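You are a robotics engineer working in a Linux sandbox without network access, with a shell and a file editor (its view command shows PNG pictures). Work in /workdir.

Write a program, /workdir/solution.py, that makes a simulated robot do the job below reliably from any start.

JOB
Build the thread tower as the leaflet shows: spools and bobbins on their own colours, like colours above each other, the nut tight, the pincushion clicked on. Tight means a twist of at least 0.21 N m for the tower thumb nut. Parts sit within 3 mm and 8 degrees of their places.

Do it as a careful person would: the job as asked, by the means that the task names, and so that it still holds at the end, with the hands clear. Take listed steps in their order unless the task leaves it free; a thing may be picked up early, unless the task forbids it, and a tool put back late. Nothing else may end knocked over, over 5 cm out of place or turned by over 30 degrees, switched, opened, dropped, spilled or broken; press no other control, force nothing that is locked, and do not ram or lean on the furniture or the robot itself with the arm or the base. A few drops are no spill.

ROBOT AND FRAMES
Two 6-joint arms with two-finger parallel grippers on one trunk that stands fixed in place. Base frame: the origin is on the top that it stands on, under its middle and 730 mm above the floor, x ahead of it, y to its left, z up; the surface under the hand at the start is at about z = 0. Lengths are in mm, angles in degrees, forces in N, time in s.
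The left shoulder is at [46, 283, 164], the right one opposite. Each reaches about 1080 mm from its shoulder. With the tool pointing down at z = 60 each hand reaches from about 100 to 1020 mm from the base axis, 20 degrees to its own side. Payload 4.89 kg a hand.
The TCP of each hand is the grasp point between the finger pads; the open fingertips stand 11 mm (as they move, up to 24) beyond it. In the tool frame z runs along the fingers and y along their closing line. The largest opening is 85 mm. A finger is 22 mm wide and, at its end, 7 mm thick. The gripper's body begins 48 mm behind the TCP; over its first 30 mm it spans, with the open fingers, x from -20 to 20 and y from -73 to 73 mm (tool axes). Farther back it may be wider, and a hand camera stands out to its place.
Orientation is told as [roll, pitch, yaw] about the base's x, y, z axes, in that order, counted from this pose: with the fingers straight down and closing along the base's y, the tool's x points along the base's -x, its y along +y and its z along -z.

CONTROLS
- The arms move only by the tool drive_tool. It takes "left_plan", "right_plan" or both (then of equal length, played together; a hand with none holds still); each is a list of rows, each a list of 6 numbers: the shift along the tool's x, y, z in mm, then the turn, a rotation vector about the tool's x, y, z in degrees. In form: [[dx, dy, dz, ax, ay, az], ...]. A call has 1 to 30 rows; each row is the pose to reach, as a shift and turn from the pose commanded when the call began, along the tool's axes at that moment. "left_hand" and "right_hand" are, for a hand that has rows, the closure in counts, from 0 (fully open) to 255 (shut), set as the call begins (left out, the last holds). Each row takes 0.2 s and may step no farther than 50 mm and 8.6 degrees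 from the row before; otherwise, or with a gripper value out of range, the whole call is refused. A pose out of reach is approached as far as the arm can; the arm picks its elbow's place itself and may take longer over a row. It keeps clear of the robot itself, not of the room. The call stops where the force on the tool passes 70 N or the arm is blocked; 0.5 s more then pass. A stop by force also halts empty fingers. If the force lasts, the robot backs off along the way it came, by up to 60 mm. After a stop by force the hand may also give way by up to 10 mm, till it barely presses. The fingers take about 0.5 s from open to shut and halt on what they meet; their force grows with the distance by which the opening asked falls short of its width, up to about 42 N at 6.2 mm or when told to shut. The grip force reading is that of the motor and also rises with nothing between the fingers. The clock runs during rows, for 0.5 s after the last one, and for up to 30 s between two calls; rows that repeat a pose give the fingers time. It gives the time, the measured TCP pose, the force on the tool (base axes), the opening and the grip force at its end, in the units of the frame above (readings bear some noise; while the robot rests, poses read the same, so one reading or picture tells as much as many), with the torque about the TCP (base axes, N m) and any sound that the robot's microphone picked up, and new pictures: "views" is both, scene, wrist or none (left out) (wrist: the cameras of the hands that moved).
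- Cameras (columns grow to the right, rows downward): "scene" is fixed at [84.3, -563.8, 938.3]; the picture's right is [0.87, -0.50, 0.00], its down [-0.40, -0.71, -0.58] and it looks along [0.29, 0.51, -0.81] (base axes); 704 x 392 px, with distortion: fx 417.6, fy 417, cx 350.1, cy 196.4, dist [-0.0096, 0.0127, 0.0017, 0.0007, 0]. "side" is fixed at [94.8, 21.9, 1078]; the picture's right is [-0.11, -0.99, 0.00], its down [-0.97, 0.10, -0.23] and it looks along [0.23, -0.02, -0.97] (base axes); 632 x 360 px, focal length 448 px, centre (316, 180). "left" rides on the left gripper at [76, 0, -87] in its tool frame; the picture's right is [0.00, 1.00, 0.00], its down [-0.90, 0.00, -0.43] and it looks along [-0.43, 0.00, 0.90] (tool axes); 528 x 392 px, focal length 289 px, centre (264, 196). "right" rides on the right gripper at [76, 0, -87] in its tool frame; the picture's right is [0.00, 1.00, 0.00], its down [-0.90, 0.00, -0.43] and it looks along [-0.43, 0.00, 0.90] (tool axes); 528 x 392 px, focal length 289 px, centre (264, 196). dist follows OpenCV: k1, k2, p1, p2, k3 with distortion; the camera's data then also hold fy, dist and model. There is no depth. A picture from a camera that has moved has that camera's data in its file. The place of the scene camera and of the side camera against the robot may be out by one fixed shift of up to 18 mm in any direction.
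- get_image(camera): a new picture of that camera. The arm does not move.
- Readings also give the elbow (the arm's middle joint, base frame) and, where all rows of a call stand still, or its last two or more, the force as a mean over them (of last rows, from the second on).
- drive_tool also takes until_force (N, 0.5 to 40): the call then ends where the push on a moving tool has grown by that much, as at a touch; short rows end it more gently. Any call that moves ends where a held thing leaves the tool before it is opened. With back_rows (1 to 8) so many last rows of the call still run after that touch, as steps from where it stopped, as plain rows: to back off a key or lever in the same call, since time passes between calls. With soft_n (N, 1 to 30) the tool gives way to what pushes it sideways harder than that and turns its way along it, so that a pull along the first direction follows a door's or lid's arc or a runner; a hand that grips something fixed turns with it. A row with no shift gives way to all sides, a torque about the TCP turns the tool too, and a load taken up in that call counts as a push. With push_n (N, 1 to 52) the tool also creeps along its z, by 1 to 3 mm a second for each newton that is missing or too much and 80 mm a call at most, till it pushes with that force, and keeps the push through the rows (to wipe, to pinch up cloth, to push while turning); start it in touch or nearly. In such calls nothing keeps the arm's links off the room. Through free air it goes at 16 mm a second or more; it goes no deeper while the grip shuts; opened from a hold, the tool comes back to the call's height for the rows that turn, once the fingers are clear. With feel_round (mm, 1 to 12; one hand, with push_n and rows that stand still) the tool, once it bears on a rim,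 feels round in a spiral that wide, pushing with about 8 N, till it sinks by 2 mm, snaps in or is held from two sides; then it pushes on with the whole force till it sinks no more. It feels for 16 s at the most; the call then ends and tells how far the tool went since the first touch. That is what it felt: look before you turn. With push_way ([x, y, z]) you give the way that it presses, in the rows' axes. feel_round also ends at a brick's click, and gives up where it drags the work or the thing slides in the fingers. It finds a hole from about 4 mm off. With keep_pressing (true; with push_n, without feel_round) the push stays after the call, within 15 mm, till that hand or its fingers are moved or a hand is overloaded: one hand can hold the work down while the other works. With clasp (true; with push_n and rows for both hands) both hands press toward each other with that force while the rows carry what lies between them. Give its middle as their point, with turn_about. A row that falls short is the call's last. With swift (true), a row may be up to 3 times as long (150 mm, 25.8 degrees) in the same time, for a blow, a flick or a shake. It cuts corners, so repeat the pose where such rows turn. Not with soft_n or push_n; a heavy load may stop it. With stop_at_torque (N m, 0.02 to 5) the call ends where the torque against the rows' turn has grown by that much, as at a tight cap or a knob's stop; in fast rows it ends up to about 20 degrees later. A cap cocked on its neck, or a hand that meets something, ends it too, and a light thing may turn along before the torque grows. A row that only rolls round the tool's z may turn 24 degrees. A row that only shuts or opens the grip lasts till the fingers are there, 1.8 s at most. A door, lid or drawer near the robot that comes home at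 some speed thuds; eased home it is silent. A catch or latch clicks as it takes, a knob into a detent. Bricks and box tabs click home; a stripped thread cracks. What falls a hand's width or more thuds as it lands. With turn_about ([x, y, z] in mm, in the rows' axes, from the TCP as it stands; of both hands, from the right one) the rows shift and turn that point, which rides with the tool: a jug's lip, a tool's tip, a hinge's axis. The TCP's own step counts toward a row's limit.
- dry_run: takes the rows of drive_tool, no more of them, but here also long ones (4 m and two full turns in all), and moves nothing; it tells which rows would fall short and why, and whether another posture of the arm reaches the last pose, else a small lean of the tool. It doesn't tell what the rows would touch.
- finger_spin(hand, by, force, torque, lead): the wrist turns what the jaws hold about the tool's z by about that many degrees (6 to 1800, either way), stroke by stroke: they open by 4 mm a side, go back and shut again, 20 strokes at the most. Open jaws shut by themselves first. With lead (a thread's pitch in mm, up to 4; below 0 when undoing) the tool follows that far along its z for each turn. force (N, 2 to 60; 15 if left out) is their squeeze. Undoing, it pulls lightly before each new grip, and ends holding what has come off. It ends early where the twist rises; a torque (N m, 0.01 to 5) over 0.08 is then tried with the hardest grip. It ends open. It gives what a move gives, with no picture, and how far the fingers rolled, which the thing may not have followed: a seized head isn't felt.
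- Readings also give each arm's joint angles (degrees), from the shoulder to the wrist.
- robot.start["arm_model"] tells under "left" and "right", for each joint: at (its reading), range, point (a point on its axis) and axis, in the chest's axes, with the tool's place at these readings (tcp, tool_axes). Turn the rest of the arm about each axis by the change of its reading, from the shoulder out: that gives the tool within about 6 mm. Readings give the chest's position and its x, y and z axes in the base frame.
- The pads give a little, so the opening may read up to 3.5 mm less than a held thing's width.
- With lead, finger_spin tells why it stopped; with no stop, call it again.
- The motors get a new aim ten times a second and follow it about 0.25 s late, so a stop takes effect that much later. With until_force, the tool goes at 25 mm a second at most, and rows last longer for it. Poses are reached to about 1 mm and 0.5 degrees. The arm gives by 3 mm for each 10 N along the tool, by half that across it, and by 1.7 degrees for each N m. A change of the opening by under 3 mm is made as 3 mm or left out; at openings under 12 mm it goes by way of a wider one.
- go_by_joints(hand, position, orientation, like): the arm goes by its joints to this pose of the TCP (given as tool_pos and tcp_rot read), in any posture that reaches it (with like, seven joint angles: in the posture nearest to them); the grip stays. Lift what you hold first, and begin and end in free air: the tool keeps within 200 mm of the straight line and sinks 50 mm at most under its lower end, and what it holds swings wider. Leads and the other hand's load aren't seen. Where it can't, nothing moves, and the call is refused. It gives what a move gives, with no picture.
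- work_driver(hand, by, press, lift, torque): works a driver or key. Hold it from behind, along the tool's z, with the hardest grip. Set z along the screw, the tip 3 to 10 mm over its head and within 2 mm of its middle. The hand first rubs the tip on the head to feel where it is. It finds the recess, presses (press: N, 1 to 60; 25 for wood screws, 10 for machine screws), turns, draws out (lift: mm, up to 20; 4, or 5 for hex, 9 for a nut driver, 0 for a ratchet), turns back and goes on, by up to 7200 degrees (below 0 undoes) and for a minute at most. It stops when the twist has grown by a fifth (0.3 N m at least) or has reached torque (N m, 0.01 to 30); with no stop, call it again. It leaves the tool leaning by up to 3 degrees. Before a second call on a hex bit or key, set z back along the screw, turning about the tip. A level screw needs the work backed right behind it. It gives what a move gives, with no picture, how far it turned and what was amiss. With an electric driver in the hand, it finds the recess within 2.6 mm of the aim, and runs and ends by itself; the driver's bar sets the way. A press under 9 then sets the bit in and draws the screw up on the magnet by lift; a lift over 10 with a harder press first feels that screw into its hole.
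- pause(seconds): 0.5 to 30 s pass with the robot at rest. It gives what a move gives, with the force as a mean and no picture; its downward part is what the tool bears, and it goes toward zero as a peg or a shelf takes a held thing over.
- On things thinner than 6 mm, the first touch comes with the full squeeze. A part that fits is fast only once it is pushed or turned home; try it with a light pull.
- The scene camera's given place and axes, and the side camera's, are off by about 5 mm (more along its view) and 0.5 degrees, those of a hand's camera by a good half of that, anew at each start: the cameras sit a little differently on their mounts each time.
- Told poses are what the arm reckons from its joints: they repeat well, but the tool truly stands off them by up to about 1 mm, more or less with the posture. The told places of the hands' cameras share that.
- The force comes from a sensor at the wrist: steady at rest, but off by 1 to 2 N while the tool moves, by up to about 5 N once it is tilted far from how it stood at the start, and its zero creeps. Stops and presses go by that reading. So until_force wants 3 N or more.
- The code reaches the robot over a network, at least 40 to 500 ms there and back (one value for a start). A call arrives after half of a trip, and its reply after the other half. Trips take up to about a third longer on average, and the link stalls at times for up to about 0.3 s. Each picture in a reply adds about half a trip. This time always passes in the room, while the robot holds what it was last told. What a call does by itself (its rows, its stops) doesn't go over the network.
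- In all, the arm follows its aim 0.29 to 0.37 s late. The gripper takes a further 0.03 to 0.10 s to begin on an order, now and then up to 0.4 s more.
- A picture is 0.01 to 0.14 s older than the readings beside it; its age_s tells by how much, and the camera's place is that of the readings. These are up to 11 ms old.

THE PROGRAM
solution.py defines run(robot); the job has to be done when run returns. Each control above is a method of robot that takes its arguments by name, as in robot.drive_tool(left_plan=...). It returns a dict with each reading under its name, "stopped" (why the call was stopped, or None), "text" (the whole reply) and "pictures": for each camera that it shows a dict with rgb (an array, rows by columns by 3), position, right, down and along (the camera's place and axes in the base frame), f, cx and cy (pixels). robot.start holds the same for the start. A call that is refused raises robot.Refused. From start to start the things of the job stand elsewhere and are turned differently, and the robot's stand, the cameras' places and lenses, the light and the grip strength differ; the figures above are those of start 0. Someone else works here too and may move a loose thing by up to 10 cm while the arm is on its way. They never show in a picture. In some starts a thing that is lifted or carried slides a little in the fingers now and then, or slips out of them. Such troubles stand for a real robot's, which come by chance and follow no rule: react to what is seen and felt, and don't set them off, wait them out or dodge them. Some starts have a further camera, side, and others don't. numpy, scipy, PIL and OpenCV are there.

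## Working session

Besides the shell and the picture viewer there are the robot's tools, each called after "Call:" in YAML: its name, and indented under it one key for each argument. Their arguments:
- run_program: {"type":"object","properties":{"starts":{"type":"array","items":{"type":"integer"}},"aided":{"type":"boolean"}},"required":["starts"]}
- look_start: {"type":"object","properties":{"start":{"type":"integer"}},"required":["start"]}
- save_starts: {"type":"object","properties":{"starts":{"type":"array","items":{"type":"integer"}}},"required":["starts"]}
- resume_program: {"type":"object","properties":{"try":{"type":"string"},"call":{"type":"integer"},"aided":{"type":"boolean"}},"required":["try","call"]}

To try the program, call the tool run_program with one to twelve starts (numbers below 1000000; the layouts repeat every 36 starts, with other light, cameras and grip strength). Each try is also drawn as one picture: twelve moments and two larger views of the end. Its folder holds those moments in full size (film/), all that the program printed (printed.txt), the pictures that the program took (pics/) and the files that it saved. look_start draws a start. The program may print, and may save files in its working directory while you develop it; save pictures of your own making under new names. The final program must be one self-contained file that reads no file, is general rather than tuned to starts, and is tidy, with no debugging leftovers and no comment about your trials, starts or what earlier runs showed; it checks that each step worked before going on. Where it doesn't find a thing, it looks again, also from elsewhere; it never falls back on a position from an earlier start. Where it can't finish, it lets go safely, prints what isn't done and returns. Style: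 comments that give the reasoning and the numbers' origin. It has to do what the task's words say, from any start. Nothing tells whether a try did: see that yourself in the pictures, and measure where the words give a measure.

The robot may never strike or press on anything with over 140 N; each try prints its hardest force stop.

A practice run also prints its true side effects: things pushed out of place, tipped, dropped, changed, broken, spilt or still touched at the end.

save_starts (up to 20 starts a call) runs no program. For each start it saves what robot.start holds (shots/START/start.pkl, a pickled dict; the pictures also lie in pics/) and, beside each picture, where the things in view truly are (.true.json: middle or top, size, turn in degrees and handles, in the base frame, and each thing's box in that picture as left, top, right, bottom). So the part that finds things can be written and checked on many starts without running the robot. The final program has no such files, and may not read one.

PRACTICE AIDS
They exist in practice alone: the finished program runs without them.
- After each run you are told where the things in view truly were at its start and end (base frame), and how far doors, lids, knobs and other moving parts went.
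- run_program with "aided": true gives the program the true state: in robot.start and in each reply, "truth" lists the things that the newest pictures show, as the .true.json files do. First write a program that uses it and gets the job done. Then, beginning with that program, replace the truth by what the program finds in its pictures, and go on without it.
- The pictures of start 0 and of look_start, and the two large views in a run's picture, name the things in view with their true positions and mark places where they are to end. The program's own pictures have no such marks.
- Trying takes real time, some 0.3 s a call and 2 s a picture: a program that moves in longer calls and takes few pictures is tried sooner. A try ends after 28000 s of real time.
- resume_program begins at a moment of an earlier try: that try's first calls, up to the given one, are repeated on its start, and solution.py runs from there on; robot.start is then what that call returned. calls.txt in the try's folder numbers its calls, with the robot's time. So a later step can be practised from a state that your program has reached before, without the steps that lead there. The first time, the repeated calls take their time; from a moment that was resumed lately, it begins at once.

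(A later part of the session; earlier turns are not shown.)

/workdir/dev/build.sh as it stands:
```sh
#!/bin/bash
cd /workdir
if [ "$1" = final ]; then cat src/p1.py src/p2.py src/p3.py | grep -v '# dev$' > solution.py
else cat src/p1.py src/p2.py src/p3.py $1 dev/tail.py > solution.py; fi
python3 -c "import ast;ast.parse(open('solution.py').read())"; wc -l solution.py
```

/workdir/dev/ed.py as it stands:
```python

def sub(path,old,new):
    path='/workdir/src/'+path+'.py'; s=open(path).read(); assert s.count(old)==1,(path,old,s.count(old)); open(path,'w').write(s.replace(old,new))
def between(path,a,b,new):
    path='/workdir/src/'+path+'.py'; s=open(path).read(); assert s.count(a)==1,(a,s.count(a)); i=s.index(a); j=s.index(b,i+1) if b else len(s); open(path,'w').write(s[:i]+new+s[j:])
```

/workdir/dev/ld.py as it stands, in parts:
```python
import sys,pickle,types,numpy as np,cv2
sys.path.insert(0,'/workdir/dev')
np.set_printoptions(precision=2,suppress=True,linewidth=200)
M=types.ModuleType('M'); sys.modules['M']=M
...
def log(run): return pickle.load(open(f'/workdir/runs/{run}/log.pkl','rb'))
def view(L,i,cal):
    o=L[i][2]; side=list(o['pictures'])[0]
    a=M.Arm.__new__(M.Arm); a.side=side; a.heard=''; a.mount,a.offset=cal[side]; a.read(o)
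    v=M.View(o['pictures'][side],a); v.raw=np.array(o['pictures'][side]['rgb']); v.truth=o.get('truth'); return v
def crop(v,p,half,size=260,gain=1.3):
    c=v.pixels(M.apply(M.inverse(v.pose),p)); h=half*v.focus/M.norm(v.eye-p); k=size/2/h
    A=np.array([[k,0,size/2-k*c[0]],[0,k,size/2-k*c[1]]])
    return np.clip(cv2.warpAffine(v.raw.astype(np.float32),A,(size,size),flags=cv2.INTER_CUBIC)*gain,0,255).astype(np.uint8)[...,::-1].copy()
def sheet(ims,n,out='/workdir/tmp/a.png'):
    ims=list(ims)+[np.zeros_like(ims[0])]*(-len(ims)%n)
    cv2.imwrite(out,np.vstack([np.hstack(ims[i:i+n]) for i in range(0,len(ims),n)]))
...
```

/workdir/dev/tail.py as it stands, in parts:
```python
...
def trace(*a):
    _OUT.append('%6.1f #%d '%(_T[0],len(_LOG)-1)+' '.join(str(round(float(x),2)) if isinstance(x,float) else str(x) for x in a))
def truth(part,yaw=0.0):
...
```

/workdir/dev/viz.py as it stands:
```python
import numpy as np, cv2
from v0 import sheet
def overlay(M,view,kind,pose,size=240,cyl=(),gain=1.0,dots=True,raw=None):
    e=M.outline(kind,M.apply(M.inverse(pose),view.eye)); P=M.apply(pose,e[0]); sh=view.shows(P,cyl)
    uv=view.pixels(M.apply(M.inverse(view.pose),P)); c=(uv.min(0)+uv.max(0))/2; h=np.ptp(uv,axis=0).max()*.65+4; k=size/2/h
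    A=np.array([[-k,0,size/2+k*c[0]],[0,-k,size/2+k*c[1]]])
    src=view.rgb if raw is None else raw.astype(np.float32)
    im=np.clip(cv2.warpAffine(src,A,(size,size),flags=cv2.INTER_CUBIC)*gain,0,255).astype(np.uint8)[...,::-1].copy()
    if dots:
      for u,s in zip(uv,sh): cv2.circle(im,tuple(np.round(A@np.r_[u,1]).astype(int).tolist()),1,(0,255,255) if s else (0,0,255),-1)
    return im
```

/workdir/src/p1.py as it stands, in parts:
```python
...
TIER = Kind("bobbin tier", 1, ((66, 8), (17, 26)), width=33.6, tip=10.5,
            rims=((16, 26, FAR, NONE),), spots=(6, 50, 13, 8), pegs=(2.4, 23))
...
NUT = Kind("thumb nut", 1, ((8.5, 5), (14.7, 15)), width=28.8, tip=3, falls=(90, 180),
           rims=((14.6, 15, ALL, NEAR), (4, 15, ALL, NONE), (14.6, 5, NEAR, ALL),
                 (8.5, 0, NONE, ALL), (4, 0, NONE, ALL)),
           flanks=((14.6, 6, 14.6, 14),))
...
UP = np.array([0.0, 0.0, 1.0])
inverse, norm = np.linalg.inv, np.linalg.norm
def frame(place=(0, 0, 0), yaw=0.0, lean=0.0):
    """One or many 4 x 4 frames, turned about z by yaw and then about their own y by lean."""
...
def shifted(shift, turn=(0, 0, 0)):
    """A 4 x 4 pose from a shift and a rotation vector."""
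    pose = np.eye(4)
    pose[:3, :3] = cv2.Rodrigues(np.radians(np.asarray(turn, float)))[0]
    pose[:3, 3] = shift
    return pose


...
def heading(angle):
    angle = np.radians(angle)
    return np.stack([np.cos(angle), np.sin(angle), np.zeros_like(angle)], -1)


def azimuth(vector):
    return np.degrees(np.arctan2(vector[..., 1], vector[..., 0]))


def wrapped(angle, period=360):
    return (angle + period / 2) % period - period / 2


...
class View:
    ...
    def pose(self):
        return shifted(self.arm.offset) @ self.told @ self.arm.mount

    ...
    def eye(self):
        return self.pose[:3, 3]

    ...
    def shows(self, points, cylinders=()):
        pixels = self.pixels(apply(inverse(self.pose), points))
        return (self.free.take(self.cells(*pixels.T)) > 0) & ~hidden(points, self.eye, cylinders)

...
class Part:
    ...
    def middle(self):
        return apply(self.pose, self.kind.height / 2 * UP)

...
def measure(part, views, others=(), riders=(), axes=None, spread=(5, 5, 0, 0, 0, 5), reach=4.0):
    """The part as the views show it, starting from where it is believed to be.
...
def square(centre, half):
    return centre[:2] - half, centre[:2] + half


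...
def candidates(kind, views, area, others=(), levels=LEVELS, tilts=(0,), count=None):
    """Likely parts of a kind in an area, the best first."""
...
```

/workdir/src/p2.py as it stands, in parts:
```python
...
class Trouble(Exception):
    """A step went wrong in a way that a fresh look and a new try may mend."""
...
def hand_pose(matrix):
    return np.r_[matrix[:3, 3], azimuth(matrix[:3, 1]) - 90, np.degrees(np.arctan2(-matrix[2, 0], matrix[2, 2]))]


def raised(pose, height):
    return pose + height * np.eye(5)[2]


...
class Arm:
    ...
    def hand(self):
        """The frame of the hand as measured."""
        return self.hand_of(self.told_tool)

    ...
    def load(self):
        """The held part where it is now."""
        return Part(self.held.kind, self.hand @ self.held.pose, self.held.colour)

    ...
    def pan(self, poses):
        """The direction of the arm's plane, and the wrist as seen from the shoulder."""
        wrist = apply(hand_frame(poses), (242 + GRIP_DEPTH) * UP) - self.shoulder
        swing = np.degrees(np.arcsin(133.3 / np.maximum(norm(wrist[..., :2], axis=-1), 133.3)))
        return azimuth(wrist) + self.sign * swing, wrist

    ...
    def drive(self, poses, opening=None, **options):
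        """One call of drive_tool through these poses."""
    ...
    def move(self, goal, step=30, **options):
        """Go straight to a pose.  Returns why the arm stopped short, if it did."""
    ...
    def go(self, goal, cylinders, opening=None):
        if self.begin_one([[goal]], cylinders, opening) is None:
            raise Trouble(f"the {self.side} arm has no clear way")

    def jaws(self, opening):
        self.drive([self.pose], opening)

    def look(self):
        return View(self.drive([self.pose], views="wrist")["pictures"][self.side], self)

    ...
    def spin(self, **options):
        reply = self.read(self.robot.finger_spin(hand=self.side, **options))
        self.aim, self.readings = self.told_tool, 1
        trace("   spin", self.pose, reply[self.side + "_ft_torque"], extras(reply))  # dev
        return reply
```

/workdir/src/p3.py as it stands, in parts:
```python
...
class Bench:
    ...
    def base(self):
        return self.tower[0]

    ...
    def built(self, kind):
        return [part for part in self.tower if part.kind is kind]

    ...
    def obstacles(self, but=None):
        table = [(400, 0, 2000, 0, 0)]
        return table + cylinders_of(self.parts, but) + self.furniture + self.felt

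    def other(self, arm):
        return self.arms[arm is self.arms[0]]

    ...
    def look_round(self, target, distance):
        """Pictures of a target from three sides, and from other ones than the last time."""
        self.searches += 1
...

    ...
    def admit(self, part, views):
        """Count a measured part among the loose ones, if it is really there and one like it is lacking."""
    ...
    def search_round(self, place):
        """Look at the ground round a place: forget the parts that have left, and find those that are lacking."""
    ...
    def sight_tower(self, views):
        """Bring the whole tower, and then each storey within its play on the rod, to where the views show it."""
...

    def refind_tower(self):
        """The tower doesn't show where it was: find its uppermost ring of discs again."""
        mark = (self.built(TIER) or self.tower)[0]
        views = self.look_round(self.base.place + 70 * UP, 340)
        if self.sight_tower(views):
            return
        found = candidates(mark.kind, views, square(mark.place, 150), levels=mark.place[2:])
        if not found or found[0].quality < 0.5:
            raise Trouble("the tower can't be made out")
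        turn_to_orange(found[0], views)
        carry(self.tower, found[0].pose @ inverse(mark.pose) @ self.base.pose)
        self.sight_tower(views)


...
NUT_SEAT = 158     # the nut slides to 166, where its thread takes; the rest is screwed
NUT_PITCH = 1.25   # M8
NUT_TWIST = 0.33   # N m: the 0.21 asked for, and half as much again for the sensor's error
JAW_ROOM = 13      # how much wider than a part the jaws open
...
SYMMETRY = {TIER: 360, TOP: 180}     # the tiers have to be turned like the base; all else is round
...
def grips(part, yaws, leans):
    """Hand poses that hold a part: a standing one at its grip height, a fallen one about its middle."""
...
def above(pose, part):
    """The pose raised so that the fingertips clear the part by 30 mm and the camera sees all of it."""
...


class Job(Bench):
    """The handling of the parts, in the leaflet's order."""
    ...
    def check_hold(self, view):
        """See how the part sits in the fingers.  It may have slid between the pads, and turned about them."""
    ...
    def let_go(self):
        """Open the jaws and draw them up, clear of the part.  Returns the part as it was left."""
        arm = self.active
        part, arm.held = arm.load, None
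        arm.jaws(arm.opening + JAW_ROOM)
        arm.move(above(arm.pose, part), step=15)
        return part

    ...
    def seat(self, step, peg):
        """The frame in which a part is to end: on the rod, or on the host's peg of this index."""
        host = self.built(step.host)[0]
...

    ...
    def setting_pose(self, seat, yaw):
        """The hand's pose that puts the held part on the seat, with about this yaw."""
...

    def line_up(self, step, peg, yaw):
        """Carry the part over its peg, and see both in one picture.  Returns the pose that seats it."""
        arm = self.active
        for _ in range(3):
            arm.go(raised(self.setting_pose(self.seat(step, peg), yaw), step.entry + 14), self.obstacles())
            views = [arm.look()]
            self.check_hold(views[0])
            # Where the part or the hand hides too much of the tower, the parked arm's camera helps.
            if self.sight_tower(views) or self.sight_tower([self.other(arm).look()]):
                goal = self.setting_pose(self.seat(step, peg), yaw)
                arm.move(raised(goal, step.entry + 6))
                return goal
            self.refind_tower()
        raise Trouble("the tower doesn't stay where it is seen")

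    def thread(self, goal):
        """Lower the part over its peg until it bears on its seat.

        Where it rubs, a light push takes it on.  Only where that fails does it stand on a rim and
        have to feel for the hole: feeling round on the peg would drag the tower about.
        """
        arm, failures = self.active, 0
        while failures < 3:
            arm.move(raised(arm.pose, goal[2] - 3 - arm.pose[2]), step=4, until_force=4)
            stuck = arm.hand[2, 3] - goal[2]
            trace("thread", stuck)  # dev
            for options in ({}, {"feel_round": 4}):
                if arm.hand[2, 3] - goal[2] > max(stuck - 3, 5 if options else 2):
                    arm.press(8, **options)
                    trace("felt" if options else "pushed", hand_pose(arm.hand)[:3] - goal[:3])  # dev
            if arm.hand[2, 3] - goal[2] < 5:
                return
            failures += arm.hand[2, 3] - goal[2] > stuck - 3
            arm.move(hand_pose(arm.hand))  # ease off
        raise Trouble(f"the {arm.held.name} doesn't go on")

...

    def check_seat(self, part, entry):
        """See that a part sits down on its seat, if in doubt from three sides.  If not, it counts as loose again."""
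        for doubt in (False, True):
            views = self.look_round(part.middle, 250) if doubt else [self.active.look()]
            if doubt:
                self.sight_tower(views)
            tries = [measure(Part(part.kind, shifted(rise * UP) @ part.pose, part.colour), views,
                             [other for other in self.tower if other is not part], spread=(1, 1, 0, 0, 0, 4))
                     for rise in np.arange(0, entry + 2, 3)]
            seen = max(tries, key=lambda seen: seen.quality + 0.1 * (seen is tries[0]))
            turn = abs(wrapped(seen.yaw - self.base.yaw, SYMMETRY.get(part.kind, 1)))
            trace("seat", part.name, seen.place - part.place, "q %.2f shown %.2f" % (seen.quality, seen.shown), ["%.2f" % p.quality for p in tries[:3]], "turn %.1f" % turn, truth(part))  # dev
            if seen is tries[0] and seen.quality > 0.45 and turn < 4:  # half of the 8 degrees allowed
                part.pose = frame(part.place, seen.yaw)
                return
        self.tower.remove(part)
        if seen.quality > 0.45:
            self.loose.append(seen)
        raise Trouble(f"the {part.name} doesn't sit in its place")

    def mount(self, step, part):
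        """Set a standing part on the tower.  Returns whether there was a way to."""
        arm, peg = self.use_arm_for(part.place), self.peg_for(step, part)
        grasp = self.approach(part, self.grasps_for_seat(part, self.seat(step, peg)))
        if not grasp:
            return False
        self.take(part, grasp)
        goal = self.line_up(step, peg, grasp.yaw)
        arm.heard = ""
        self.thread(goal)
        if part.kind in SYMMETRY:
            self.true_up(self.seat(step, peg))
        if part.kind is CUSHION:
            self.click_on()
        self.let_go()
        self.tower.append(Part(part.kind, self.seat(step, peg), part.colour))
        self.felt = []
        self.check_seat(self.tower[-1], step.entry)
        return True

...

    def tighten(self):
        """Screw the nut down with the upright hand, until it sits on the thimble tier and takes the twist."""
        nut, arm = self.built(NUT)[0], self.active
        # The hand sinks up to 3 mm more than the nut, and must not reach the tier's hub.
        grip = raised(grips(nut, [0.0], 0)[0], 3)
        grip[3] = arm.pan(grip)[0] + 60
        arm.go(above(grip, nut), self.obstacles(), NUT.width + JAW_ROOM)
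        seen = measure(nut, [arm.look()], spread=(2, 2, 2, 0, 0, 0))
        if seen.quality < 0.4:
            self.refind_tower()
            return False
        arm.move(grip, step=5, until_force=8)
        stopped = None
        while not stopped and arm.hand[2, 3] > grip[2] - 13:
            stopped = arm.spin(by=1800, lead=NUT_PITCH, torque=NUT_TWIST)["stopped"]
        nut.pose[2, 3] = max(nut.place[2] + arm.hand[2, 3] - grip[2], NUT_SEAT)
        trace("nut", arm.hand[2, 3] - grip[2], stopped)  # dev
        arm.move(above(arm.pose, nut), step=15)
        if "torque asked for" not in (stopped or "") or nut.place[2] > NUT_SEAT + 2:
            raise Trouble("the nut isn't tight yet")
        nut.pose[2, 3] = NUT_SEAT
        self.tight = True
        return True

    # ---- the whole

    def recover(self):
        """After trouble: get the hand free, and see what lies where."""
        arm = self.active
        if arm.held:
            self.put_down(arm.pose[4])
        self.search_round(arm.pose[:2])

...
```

```bash
cd /workdir && cat > tmp/e2.py <<'E'
import sys; sys.path.insert(0,'/workdir/dev')
from ed import *
between('p3','    def line_up(self','    def thread(self','''    def line_up(self, step, peg, yaw):
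        """Carry the part over its peg, and see both in one picture.  Returns the pose that seats it."""
        arm = self.active
        for refound in (False, True):
            arm.go(raised(self.setting_pose(self.seat(step, peg), yaw), step.entry + 14), self.obstacles())
            views = [arm.look()]
            self.check_hold(views[0])
            if step.kind is TIER:  # it hides the tower from its own hand
                views.append(self.other(arm).look())
            if self.sight_tower(views) or refound:
                break
            self.refind_tower()
        goal = self.setting_pose(self.seat(step, peg), yaw)
        arm.move(raised(goal, step.entry + 6))
        return goal

''')
sub('p3','''            failures += arm.hand[2, 3] - goal[2] > stuck - 3
            arm.move(hand_pose(arm.hand))  # ease off
''','''            failures += arm.hand[2, 3] - goal[2] > stuck - 3
''')
sub('p3','''        arm.jaws(arm.opening + JAW_ROOM)
        arm.move(above(arm.pose, part), step=15)
        return part''','''        arm.drive([hand_pose(arm.hand)], arm.opening + JAW_ROOM)  # where it is, not where it was pressing to
        arm.move(above(arm.pose, part), step=15)
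        return part''')
between('p3','    def check_seat(self','    def mount(self','''    def check_seat(self, part, entry):
        """See that a part sits down on its seat and, if a tier, in line.  If not, it counts as loose again."""
        seen = self.sight_on_peg(part, entry)
        turn = abs(wrapped(seen.yaw - self.base.yaw, SYMMETRY.get(part.kind, 1)))
        trace("seat", part.name, seen.place - part.place, "q %.2f shown %.2f" % (seen.quality, seen.shown), "turn %.1f" % turn, truth(part))  # dev
        if seen.quality > 0.45 and seen.place[2] < part.place[2] + 2 and turn < 4:  # 3 mm and 8 degrees are allowed
            part.pose = frame(part.place, seen.yaw)
            return
        self.tower.remove(part)
        if seen.quality > 0.45:
            self.loose.append(seen)
        raise Trouble(f"the {part.name} doesn't sit in its place")

''')
sub('p3','''    def refind_tower(self):''','''    def sight_on_peg(self, part, entry):
        """A part of the tower as it is seen, at whatever height on its peg."""
        others, spread = [other for other in self.tower if other is not part], (1, 1, 0, 0, 0, 4)
        seen = measure(part, [self.active.look()], others, spread=spread)
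        # To the slanting camera, a part that sits 3 mm too high seems to stand 1.6 mm farther off.
        if seen.quality > 0.5 and norm(seen.place - part.place) < 1.5:
            return seen
        trace("doubt", part.name, seen.place - part.place, "q %.2f shown %.2f" % (seen.quality, seen.shown))  # dev
        views = self.look_round(part.middle, 250)
        self.sight_tower(views)
        tries = [measure(Part(part.kind, shifted(rise * UP) @ part.pose, part.colour), views, others, spread=spread)
                 for rise in np.arange(0, entry + 4, 4)]
        trace("rises", ["%.2f" % p.quality for p in tries[:5]])  # dev
        return max(tries, key=lambda seen: seen.quality * (seen.shown > 0.4) + 0.05 * (seen is tries[0]))

    def refind_tower(self):''')
between('p3','    def tighten(self','    # ---- the whole','''    def tighten(self):
        """Screw the nut down with the upright hand, until it takes the twist and is seen to sit on the tier."""
        nut, arm = self.built(NUT)[0], self.active
        # The hand sinks up to 3 mm more than the nut, and must not reach the tier's hub.
        grip = raised(grips(nut, [0.0], 0)[0], 3)
        grip[3] = arm.pan(grip)[0] + 60
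        arm.go(above(grip, nut), self.obstacles(), NUT.width + JAW_ROOM)
        if measure(nut, [arm.look()], self.tower).quality < 0.35:
            self.refind_tower()
            return False
        arm.move(grip, step=5, until_force=8)
        for _ in range(4):  # a call makes two and a half turns, and the nut needs six
            stopped = arm.spin(by=1800, lead=NUT_PITCH, torque=NUT_TWIST)["stopped"] or ""
            if stopped:
                break
        trace("nut", arm.hand[2, 3] - grip[2], stopped)  # dev
        nut.pose[2, 3] = NUT_SEAT
        arm.move(above(arm.pose, nut), step=15)
        seen = self.sight_on_peg(nut, 8)
        trace("seat", nut.name, seen.place - nut.place, "q %.2f shown %.2f" % (seen.quality, seen.shown))  # dev
        nut.pose[2, 3] = seen.place[2]
        self.tight = "torque asked for" in stopped and seen.place[2] < NUT_SEAT + 2
        return self.tight

''')
E
python3 tmp/e2.py; dev/build.sh; cat > dev/t4.py <<'E'
import sys,time; sys.path.insert(0,'/workdir/dev')
from ld import *
class A: held=None; sign=1
for s in sys.argv[2:]:
    L=log(f'017_start{s}'); meta=L[-1][2]; base=M.Part(M.BASE,meta['base'])
    for name,side,place,ids in meta['shots']:
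        kind=[k for k in M.LOOSE_KINDS if name.endswith(k.name)][0]
        if sys.argv[1]!='all' and kind.name not in sys.argv[1].split(','): continue
        vs=[view(L,i,meta['cal']) for i in ids]
        J=M.Job.__new__(M.Job); J.tower=[base]; J.loose=[]; J.use_arm_for=lambda p:None
        J.look_round=lambda t,d: vs[:3] if d>300 else vs[3:]
        M.trace=lambda *a:None
        for k in M.LOOSE_KINDS:
            for p in M.candidates(k,vs[:3],M.square(place,190),J.parts):
                if k is not kind or k.count==6: J.admit(p,vs[:3])
        J.loose=[p for p in J.loose if p.name!=name]; n=len(J.loose)
        J.lacking=lambda k: k is kind and len(J.loose)==n
        M.trace=lambda *a:print('   ',*a)
        print(s,name,place.round()); t=time.process_time(); J.search_round(place); print('    %.0fs'%(time.process_time()-t))
E
cd dev; export OMP_NUM_THREADS=1 OPENBLAS_NUM_THREADS=1; (python3 t4.py all 0 2 > ../tmp/t4a.txt 2>&1 &  python3 t4.py all 5 10 > ../tmp/t4b.txt 2>&1; wait); cat ../tmp/t4a.txt ../tmp/t4b.txt | tr -d "'," | sed 's/  */ /g' | cut -c1-200
```

```text
1587 solution.py
0 green bobbin [486. 172. 0.]
 inspect bobbin [465.85 208.62 10.3 ] guess 0.67/90 [0.59/90 0.43/90 0.39/0] [0.61/95 0.44/92 0.61/81 0.49/105 0.43/49] [-0.07 0.04 0. ] 
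 inspect bobbin [455.62 112.85 10.3 ] guess 0.52/90 [0.45/90 0.42/90 0.26/0] [0.46/82 0.41/88 0.48/106 0.48/75 0.38/106] [ 0.41 -1.28 0. ] 
 inspect bobbin [455.55 144.88 10.3 ] guess 0.49/90 [0.40/90 0.34/90 0.23/0] [0.39/80 0.43/80 0.45/106 0.45/75 0.40/75] [0.43 7. 0. ] 
 8s
0 orange bobbin [295. 228. 0.]
 inspect bobbin [294.61 206.33 12.85] guess 0.91/0 [0.92/0 0.47/0 0.42/90] [0.93/3 0.47/4 0.83/3 0.84/164 0.81/164] [-0.11 0.11 0. ] 
 admit orange bobbin [294.51 206.44 12.85] q 0.92 shown 3.00 tilt 0
 5s
0 thimble [ 309. -385. 0.]
 inspect thimble [ 309.84 -383.79 14.99] guess 0.49/97 [0.37/97 0.29/97 0.26/0] [0.41/95 0.38/90 0.48/109 0.35/69 0.37/68] [-12.49 -1.6 3.84] 
 inspect thimble [ 392.56 -479.32 7.99] guess 0.47/97 [0.34/97 0.32/97] [0.33/97 0.52/88 0.50/65 0.54/65 0.36/48] [-13.7 6.6 -0.2] 
 admit thimble [ 378.86 -472.72 7.79] q 0.54 shown 2.85 tilt 65
 13s
0 orange spool [358. 328. 0.]
 inspect spool [350.43 328.39 23. ] guess 0.83/90 [0.76/90 0.52/90 0.29/0] [0.76/90 0.73/90 0.66/82 0.52/109 0.64/99] [ 0.21 -0.39 0. ] 
 admit orange spool [350.63 328.01 23. ] q 0.76 shown 3.00 tilt 90
 4s
0 thumb nut [ 316. -333. 0.]
 inspect thumb nut [ 311.07 -316.07 14.5 ] guess 0.86/0 [0.75/0 0.57/0 0.54/180] [0.85/1 0.85/2 0.77/3 0.75/3 0.51/156] [ 0.18 0.39 -2.28] 
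 admit thumb nut [ 311.22 -315.47 12.22] q 0.85 shown 3.00 tilt 0
 7s
0 pincushion [ 419. -240. 0.]
 inspect pincushion [ 423.45 -221.39 29.77] guess 0.85/70 [0.76/70 0.58/70 0.48/0] [0.78/64 0.76/67 0.78/64 0.76/67 0.82/63] [ 0.66 -0.08 0. ] 
 admit pincushion [ 424.11 -221.47 29.77] q 0.76 shown 3.00 tilt 70
 6s
0 thimble tier [ 274. -244. 0.]
 0s
0 bobbin tier [ 411. -381. 0.]
 inspect bobbin tier [ 415.06 -365.53 20. ] guess 0.91/0 [0.85/0 0.41/0] [0.85/1 0.85/1 0.85/1 0.85/1] [-0.47 -0.11 0. ] 
 admit bobbin tier [ 414.59 -365.64 20. ] q 0.85 shown 3.00 tilt 0
 1s
2 yellow bobbin [394. 195. 0.]
 inspect bobbin [392.01 264.16 17.3 ] guess 0.67/90 [0.75/90 0.46/90 0.34/0] [0.74/90 0.51/91 0.46/64 0.41/73 0.58/62] [-0.08 -0.06 0. ] 
 admit yellow bobbin [391.93 264.1 17.3 ] q 0.75 shown 2.53 tilt 90
 5s
2 orange bobbin [317. 259. 0.]
 inspect bobbin [392.2 264.53 17.3 ] guess 0.80/90 [0.74/90 0.39/90 0.30/0] [0.74/90 0.57/95 0.52/66 0.49/108 0.37/150] [0.13 0.07 0. ] 
 inspect bobbin [222.44 427.5 17.3 ] guess 0.56/90 [0.65/90 0.62/90 0.30/0] [0.63/89 0.61/88 0.51/51 0.47/54 0.77/91] [-10.83 9.83 -5.15] 
 inspect bobbin [202.43 346.83 17.3 ] guess 0.53/90 [0.38/90 0.33/90 0.25/0] [0.44/90 0.49/99 0.48/67 0.49/114 0.47/52] [ 2.27 -9.37 1.01] 
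 6s
2 thimble [259. 133. 0.]
 inspect thimble [193.28 -49.18 7.99] guess 0.56/97 [0.65/97 0.65/97 0.40/180] [0.48/97 0.68/97 0.48/63 0.22/64 0.52/110] [5.42 6.83 0. ] 
 inspect thimble [192.69 305.99 7.99] guess 0.55/97 [0.54/97 0.39/97 0.32/0] [0.54/92 0.51/89 0.49/75 0.64/109 0.78/143] [-14.41 -16.47 13.86] 
 inspect thimble [196.74 222.63 14.99] guess 0.50/97 [0.46/97 0.42/97 0.22/180] [0.49/93 0.49/93 0.60/70 0.43/85 0.42/115] [-2. 14.84 3.93] 
 admit thimble [194.74 237.46 18.92] q 0.60 shown 2.00 tilt 70
 15s
2 thimble [ 310. -389. 0.]
 inspect thimble [ 307.81 -405.54 18. ] guess 0.63/0 [0.74/0 0.47/180 0.44/0] [0.73/1 0.47/176 0.57/17 0.65/11 0.41/141] [ 0.2 -0.3 0. ] 
 admit thimble [ 308.01 -405.84 18. ] q 0.74 shown 3.00 tilt 0
 15s
2 short column [328. 118. 0.]
 inspect short column [330.34 107.44 21. ] guess 0.51/90 [0.48/90 0.43/90 0.34/0] [0.50/91 0.44/88 0.75/112 0.43/79 0.52/110] [ 0.29 -2.89 4.12] 
 admit short column [330.63 104.54 25.12] q 0.75 shown 3.00 tilt 112
 4s
2 long column [380. 118. 0.]
 inspect long column [317.02 168.08 21. ] guess 0.80/90 [0.80/90 0.51/90] [0.82/90 0.82/90 0.50/72 0.43/74 0.44/108] [0.11 0.06 0. ] 
 admit long column [317.13 168.14 21. ] q 0.80 shown 3.00 tilt 90
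 4s
2 orange spool [486. 226. 0.]
 inspect spool [526.71 180.01 16. ] guess 0.81/90 [0.78/90 0.50/90 0.32/0] [0.80/90 0.80/90 0.48/69 0.44/109 0.47/75] [-0.34 0.06 0. ] 
 admit orange spool [526.37 180.08 16. ] q 0.78 shown 3.00 tilt 90
 4s
2 thumb nut [ 260. -357. 0.]
 inspect thumb nut [ 263.96 -344.88 14.5 ] guess 0.91/0 [0.86/0 0.59/0 0.56/180] [0.91/2 0.91/2 0.87/3 0.82/3 0.52/161] [-0.05 -0.31 0. ] 
 admit thumb nut [ 263.91 -345.19 14.5 ] q 0.86 shown 3.00 tilt 0
 6s
2 pincushion [ 419. -240. 0.]
 inspect pincushion [ 543.38 -409.93 23.5 ] guess 0.48/0 [0.67/70 0.67/70 0.41/0] [0.69/68 0.69/68 0.69/68 0.60/24 0.69/68] [4.84 5.25 6.27] 
 inspect pincushion [ 527. -402.88 29.77] guess 0.47/70 [0.63/70 0.51/70 0.42/0] [0.75/72 0.55/68 0.69/50 0.70/27 0.70/46] [-15.16 -14.14 -6.81] 
 inspect pincushion [ 514.75 -376.56 22.77] guess 0.45/70 [0.49/70 0.48/70 0.29/0] [0.51/68 0.50/68 0.51/68 0.50/68 0.43/27] [ 4.52 -4.62 0. ] 
 8s
2 thimble tier [ 283. -232. 0.]
 inspect thimble tier [ 282.47 -228.92 16. ] guess 0.72/0 [0.65/0 0.36/0] [0.80/3 0.42/1 0.80/3 0.42/1] [0.02 0.1 2.48] 
 admit thimble tier [ 282.5 -228.42 18.49] q 0.80 shown 3.00 tilt 0
 0s
2 bobbin tier [ 410. -381. 0.]
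 inspect bobbin tier [ 412.88 -376.61 20. ] guess 0.93/0 [0.94/0 0.37/0] [0.94/0 0.94/0 0.94/0 0.94/0] [-0.14 -0.19 0. ] 
 0s
5 yellow bobbin [286. 371. 0.]
 inspect bobbin [359.65 246.29 12.85] guess 0.88/0 [0.86/0 0.71/0 0.48/90] [0.84/1 0.73/4 0.65/27 0.63/83 0.76/13] [0.25 0.14 0. ] 
 admit yellow bobbin [359.89 246.43 12.85] q 0.86 shown 1.53 tilt 0
 6s
5 green bobbin [296. 296. 0.]
 inspect bobbin [267.24 215.13 12.85] guess 0.82/0 [0.84/0 0.42/90 0.41/90] [0.87/4 0.45/84 0.77/4 0.81/177 0.69/19] [0.13 0.19 0. ] 
 admit green bobbin [267.37 215.32 12.85] q 0.84 shown 3.00 tilt 0
 4s
5 orange bobbin [223. 251. 0.]
 inspect bobbin [322.62 267.62 12.85] guess 0.89/0 [0.88/0 0.48/90 0.48/90] [0.89/1 0.47/96 0.56/109 0.75/19 0.84/9] [-0.03 0.35 0. ] 
 admit orange bobbin [322.6 267.97 12.85] q 0.88 shown 3.00 tilt 0
 4s
5 thimble [302. 221. 0.]
 inspect thimble [203.99 105.29 7.99] guess 0.47/97 [0.45/97 0.45/97 0.41/180] [0.47/97 0.46/91 0.47/117 0.66/120 0.46/49] [-2.5 -0.59 -3.66] 
 inspect thimble [296.33 184.95 7.99] guess 0.46/97 [0.24/97 0.21/97] [0.33/107 0.44/111 0.46/105 0.52/63 0.45/109] [ 0.6 -2.68 1.41] 
 admit thimble [296.93 182.26 9.4 ] q 0.52 shown 2.69 tilt 63
 12s
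5 thimble [ 292. -230. 0.]
 inspect thimble [ 220.48 -269.04 14.99] guess 0.54/97 [0.46/97 0.37/97] [0.58/92 0.55/92 0.52/108 0.53/107 0.32/70] [ -1.08 -5.79 -12. ] 
 admit thimble [ 219.41 -274.83 2.99] q 0.58 shown 2.04 tilt 92
 12s
5 short column [370. 225. 0.]
 inspect short column [376.76 215.92 21. ] guess 0.68/90 [0.77/90 0.48/90 0.33/0] [0.77/90 0.77/90 0.48/70 0.47/111 0.43/68] [0.04 0.28 0. ] 
 admit short column [376.8 216.2 21. ] q 0.77 shown 3.00 tilt 90
 4s
5 long column [414. 234. 0.]
 inspect long column [421.55 278.73 21. ] guess 0.74/90 [0.77/90 0.39/90] [0.77/91 0.77/91 0.45/105 0.44/112 0.38/73] [0.23 0.06 0. ] 
 admit long column [421.78 278.79 21. ] q 0.77 shown 3.00 tilt 90
 4s
5 orange spool [319. 430. 0.]
 inspect spool [359.18 383.67 23. ] guess 0.79/90 [0.84/90 0.55/90 0.24/0] [0.85/90 0.64/90 0.59/76 0.69/95 0.52/75] [0.15 0.45 0. ] 
 admit orange spool [359.32 384.12 23. ] q 0.84 shown 3.00 tilt 90
 4s
5 thumb nut [ 245. -269. 0.]
 inspect thumb nut [ 230.5 -248.26 14.5 ] guess 0.88/0 [0.79/0 0.53/0 0.53/180] [0.83/8 0.83/8 0.76/2 0.60/30 0.53/51] [-0.15 0.03 0. ] 
 admit thumb nut [ 230.35 -248.23 14.5 ] q 0.79 shown 3.00 tilt 0
 7s
5 pincushion [ 275. -329. 0.]
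 inspect pincushion [ 270.61 -337.06 29.77] guess 0.82/70 [0.77/70 0.55/0 0.49/70] [0.76/71 0.48/9 0.76/71 0.58/27 0.66/75] [ 0.7 -0.29 0. ] 
 admit pincushion [ 271.31 -337.35 29.77] q 0.77 shown 3.00 tilt 70
 6s
5 thimble tier [ 274. -144. 0.]
 inspect thimble tier [ 274.81 -137.35 16. ] guess 0.86/0 [0.80/0 0.40/0] [0.80/0 0.80/0 0.80/0 0.80/0] [-0.05 -0. 0. ] 
 admit thimble tier [ 274.76 -137.35 16. ] q 0.80 shown 3.00 tilt 0
 0s
5 bobbin tier [ 411. -281. 0.]
 inspect bobbin tier [ 411.55 -276.28 20. ] guess 0.93/0 [0.92/0 0.39/0] [0.92/0 0.92/0 0.92/0 0.92/0] [-0.01 0.05 0. ] 
 admit bobbin tier [ 411.54 -276.23 20. ] q 0.92 shown 3.00 tilt 0
 0s
10 green bobbin [494. 156. 0.]
 inspect bobbin [430.53 197.56 17.3 ] guess 0.67/90 [0.73/90 0.49/90 0.40/0] [0.76/84 0.47/93 0.54/110 0.47/154 0.52/106] [ 0.07 -0.5 0. ] 
 admit green bobbin [430.6 197.06 17.3 ] q 0.73 shown 3.00 tilt 90
 5s
10 yellow bobbin [225. 255. 0.]
 inspect bobbin [281.58 232.24 17.3 ] guess 0.67/90 [0.82/90 0.56/90 0.42/0] [0.85/90 0.55/85 0.64/106 0.70/90 0.43/25] [-0.03 -0.13 0. ] 
 admit yellow bobbin [281.55 232.11 17.3 ] q 0.82 shown 2.33 tilt 90
 5s
10 orange bobbin [297. 247. 0.]
 inspect bobbin [347.27 246.53 17.3 ] guess 0.69/90 [0.75/90 0.53/90 0.43/0] [0.80/89 0.78/89 0.56/106 0.52/71 0.83/82] [0.38 0.05 0. ] 
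 admit orange bobbin [347.65 246.58 17.3 ] q 0.75 shown 2.41 tilt 90
 5s
10 thimble [302. 115. 0.]
 inspect thimble [304.85 178.68 17.7 ] guess 0.82/180 [0.81/180 0.51/180 0.46/0] [0.80/177 0.80/176 0.69/153 0.50/33 0.53/146] [-0.22 0.02 0. ] 
 admit thimble [304.62 178.7 17.7 ] q 0.81 shown 3.00 tilt 180
 12s
10 thimble [ 239. -321. 0.]
 inspect thimble [ 247.72 -319.49 18. ] guess 0.60/0 [0.65/0 0.55/0 0.44/180] [0.66/1 0.51/1 0.53/23 0.45/151 0.57/17] [-0.29 -0.45 0. ] 
 admit thimble [ 247.43 -319.94 18. ] q 0.65 shown 3.00 tilt 0
 12s
10 short column [344. 133. 0.]
 inspect short column [371.39 205.92 21. ] guess 0.80/90 [0.79/90 0.44/90 0.33/0] [0.80/89 0.48/90 0.51/73 0.63/79 0.52/105] [-0.07 0.12 0. ] 
 admit short column [371.32 206.03 21. ] q 0.79 shown 3.00 tilt 90
 4s
10 long column [390. 142. 0.]
 inspect long column [413.97 151.99 21. ] guess 0.82/90 [0.75/90 0.49/90] [0.76/90 0.77/90 0.66/75 0.52/108 0.46/70] [-0.27 -0.38 0. ] 
 admit long column [413.71 151.61 21. ] q 0.75 shown 2.89 tilt 90
 4s
10 orange spool [288. 286. 0.]
 inspect spool [311.59 221.93 23. ] guess 0.84/90 [0.82/90 0.55/90 0.25/0] [0.85/90 0.57/92 0.51/108 0.57/79 0.53/73] [ 0.03 -0.36 0. ] 
 admit orange spool [311.62 221.57 23. ] q 0.82 shown 2.86 tilt 90
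 4s
10 thumb nut [ 307. -389. 0.]
 inspect thumb nut [ 310.49 -394.84 14.5 ] guess 0.85/0 [0.77/0 0.56/0 0.52/180] [0.82/1 0.82/2 0.72/6 0.75/13 0.56/38] [0.2 0.24 0. ] 
 admit thumb nut [ 310.69 -394.6 14.5 ] q 0.77 shown 3.00 tilt 0
 7s
10 thimble tier [ 276. -244. 0.]
 inspect thimble tier [ 278.53 -237.39 16. ] guess 0.81/0 [0.80/0 0.40/0] [0.80/0 0.81/0 0.80/0 0.81/0] [ 0.28 -0.29 0. ] 
 admit thimble tier [ 278.81 -237.68 16. ] q 0.80 shown 3.00 tilt 0
 0s
10 bobbin tier [ 413. -381. 0.]
 inspect bobbin tier [ 415.93 -371.95 20. ] guess 0.92/0 [0.90/0 0.41/0] [0.90/0 0.90/0 0.90/0 0.90/0] [ 0.09 -0.23 0. ] 
 admit bobbin tier [ 416.02 -372.18 20. ] q 0.90 shown 3.00 tilt 0
 0s
```

```bash
cd /workdir && grep -h -E "SHOT \('(thimble'|pinc)" runs/017_start{2,5}/trace.txt | cut -c1-150; python3 - <<'E'
import sys; sys.path.insert(0,'/workdir/dev')
from ld import *
ims=[]
for s in (2,5):
    L=log(f'017_start{s}'); meta=L[-1][2]
    for name,side,place,ids in meta['shots']:
        if name=='thimble' and not (s==2 and side=='right'):
            ims+=[np.array(L[i][2]['pictures'][side]['rgb'])[...,::-1] for i in ids[:3]]
sheet(ims,3)
E
```

```text
 216.3 #144 SHOT ('thimble', 'left', array([258.5 , 132.68,   0.  ]), [129, 132, 135, 138, 141, 144])
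 264.0 #174 SHOT ('thimble', 'right', array([ 309.83, -389.07,    0.  ]), [159, 162, 165, 168, 171, 174])
 480.0 #327 SHOT ('pincushion', 'right', array([ 419.02, -240.02,    0.  ]), [312, 315, 318, 321, 324, 327])
 286.4 #164 SHOT ('thimble', 'left', array([301.96, 220.76,   0.  ]), [149, 152, 155, 158, 161, 164])
 344.8 #195 SHOT ('thimble', 'right', array([ 292.05, -230.34,    0.  ]), [180, 183, 186, 189, 192, 195])
 595.2 #340 SHOT ('pincushion', 'right', array([ 274.97, -329.15,    0.  ]), [325, 328, 331, 334, 337, 340])
```

View /workdir/tmp/a.png

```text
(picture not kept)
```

```bash
cd /workdir && cat dev/viz.py && cat > dev/t5.py <<'E'
import sys; sys.path.insert(0,'/workdir/dev')
from ld import *
# lying thimbles: (start, side, view index, pixel)
cases=[(0,'right',None,(310,-384)),(2,'left',1,(628-528,194)),(5,'left',0,(260,565-392)),(5,'right',0,(271,951-784))]
out=[]
for s,side,vi,px in cases:
    L=log(f'017_start{s}'); meta=L[-1][2]
    ids=[x[3] for x in meta['shots'] if x[0]=='thimble' and x[1]==side][0]
    if vi is None: p=np.r_[px,15.]
    else:
        v=view(L,ids[vi],meta['cal']); d=v.pose[:3,:3]@np.r_[(np.array(px)-v.centre)/v.focus,1]; p=v.eye+d*((8 if s==2 else 15)-v.eye[2])/d[2]
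    vs=[]
    for x in meta['shots']:
        for i in x[3]:
            if i>=ids[0] and i<ids[0]+75:
                v=view(L,i,meta['cal'])
                if v.shows(p+15*M.heading(np.arange(0,360,90))).all(): vs.append((M.norm(v.eye-p),i))
    ids=[i for d,i in sorted(vs)]; out.append((s,p,ids)); print(s,p,[(round(d),i) for d,i in sorted(vs)])
pickle.dump(out,open('/workdir/tmp/thim.pkl','wb'))
ims=[]
for s,p,ids in out:
    L=log(f'017_start{s}'); cal=L[-1][2]['cal']; r=[crop(view(L,i,cal),p,20,220,1.3) for i in ids[:7]]; ims+=r+[r[0]*0]*(7-len(r))
sheet(ims,7)
E
python3 dev/t5.py
```

```text
import numpy as np, cv2
from v0 import sheet
def overlay(M,view,kind,pose,size=240,cyl=(),gain=1.0,dots=True,raw=None):
    e=M.outline(kind,M.apply(M.inverse(pose),view.eye)); P=M.apply(pose,e[0]); sh=view.shows(P,cyl)
    uv=view.pixels(M.apply(M.inverse(view.pose),P)); c=(uv.min(0)+uv.max(0))/2; h=np.ptp(uv,axis=0).max()*.65+4; k=size/2/h
    A=np.array([[-k,0,size/2+k*c[0]],[0,-k,size/2+k*c[1]]])
    src=view.rgb if raw is None else raw.astype(np.float32)
    im=np.clip(cv2.warpAffine(src,A,(size,size),flags=cv2.INTER_CUBIC)*gain,0,255).astype(np.uint8)[...,::-1].copy()
    if dots:
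      for u,s in zip(uv,sh): cv2.circle(im,tuple(np.round(A@np.r_[u,1]).astype(int).tolist()),1,(0,255,255) if s else (0,0,255),-1)
    return im
0 [ 310. -384.   15.] [(215, 165), (215, 171), (215, 168), (325, 162), (326, 156), (326, 159)]
2 [190.35 -47.12   8.  ] [(383, 193), (390, 132), (435, 135), (451, 196), (575, 165)]
5 [302.06 216.17  15.  ] [(202, 223), (216, 164), (218, 161), (220, 158), (226, 220), (315, 214), (320, 211), (327, 149), (329, 152), (329, 155), (350, 217)]
5 [ 293.14 -220.06   15.  ] [(212, 195), (215, 192), (219, 189), (323, 180), (327, 183), (328, 186)]
```

View /workdir/tmp/a.png

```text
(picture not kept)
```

```bash
cd /workdir && cat > dev/t6.py <<'E'
import sys; sys.path.insert(0,'/workdir/dev')
from ld import *
import dataclasses
K=dataclasses.replace(M.THIMBLE,rims=((5.1,21.7,M.FAR,M.NEAR),(8.6,0,M.NEAR,M.ALL),(8.7,3,M.NEAR,M.NONE)),flanks=((8.5,4,7.3,17),(4,4,3.4,17),(2,4,1.7,17)))
res=[];ims=[]
for s,p,ids in pickle.load(open('/workdir/tmp/thim.pkl','rb')):
    L=log(f'017_start{s}'); cal=L[-1][2]['cal']; ids=ids[:6]; vs=[view(L,i,cal) for i in ids]
    c=M.candidates(K,vs,M.square(p,8),tilts=(97,),count=3,levels=(0 if s==2 else 7,))
    print(s,[('%.2f'%x.quality,round(M.azimuth(x.pose[:3,2])),x.middle.round(1)) for x in c])
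    res.append((s,ids,c[0].pose)); r=[overlay(M,v,M.THIMBLE,c[0].pose,200,raw=v.raw,gain=1.3) for v in vs]; ims+=r+[r[0]*0]*(6-len(r))
sheet(ims,6); pickle.dump(res,open('/workdir/tmp/thim2.pkl','wb'))
E
python3 dev/t6.py
```

```text
0 [('0.48', -75, array([ 308. , -384.2,   15. ]))]
2 [('0.50', 21, array([191.8, -45. ,   8. ]))]
5 [('0.48', 97, array([300.6, 216.5,  15. ]))]
5 [('0.54', 104, array([ 291.4, -219.2,   15. ]))]
```

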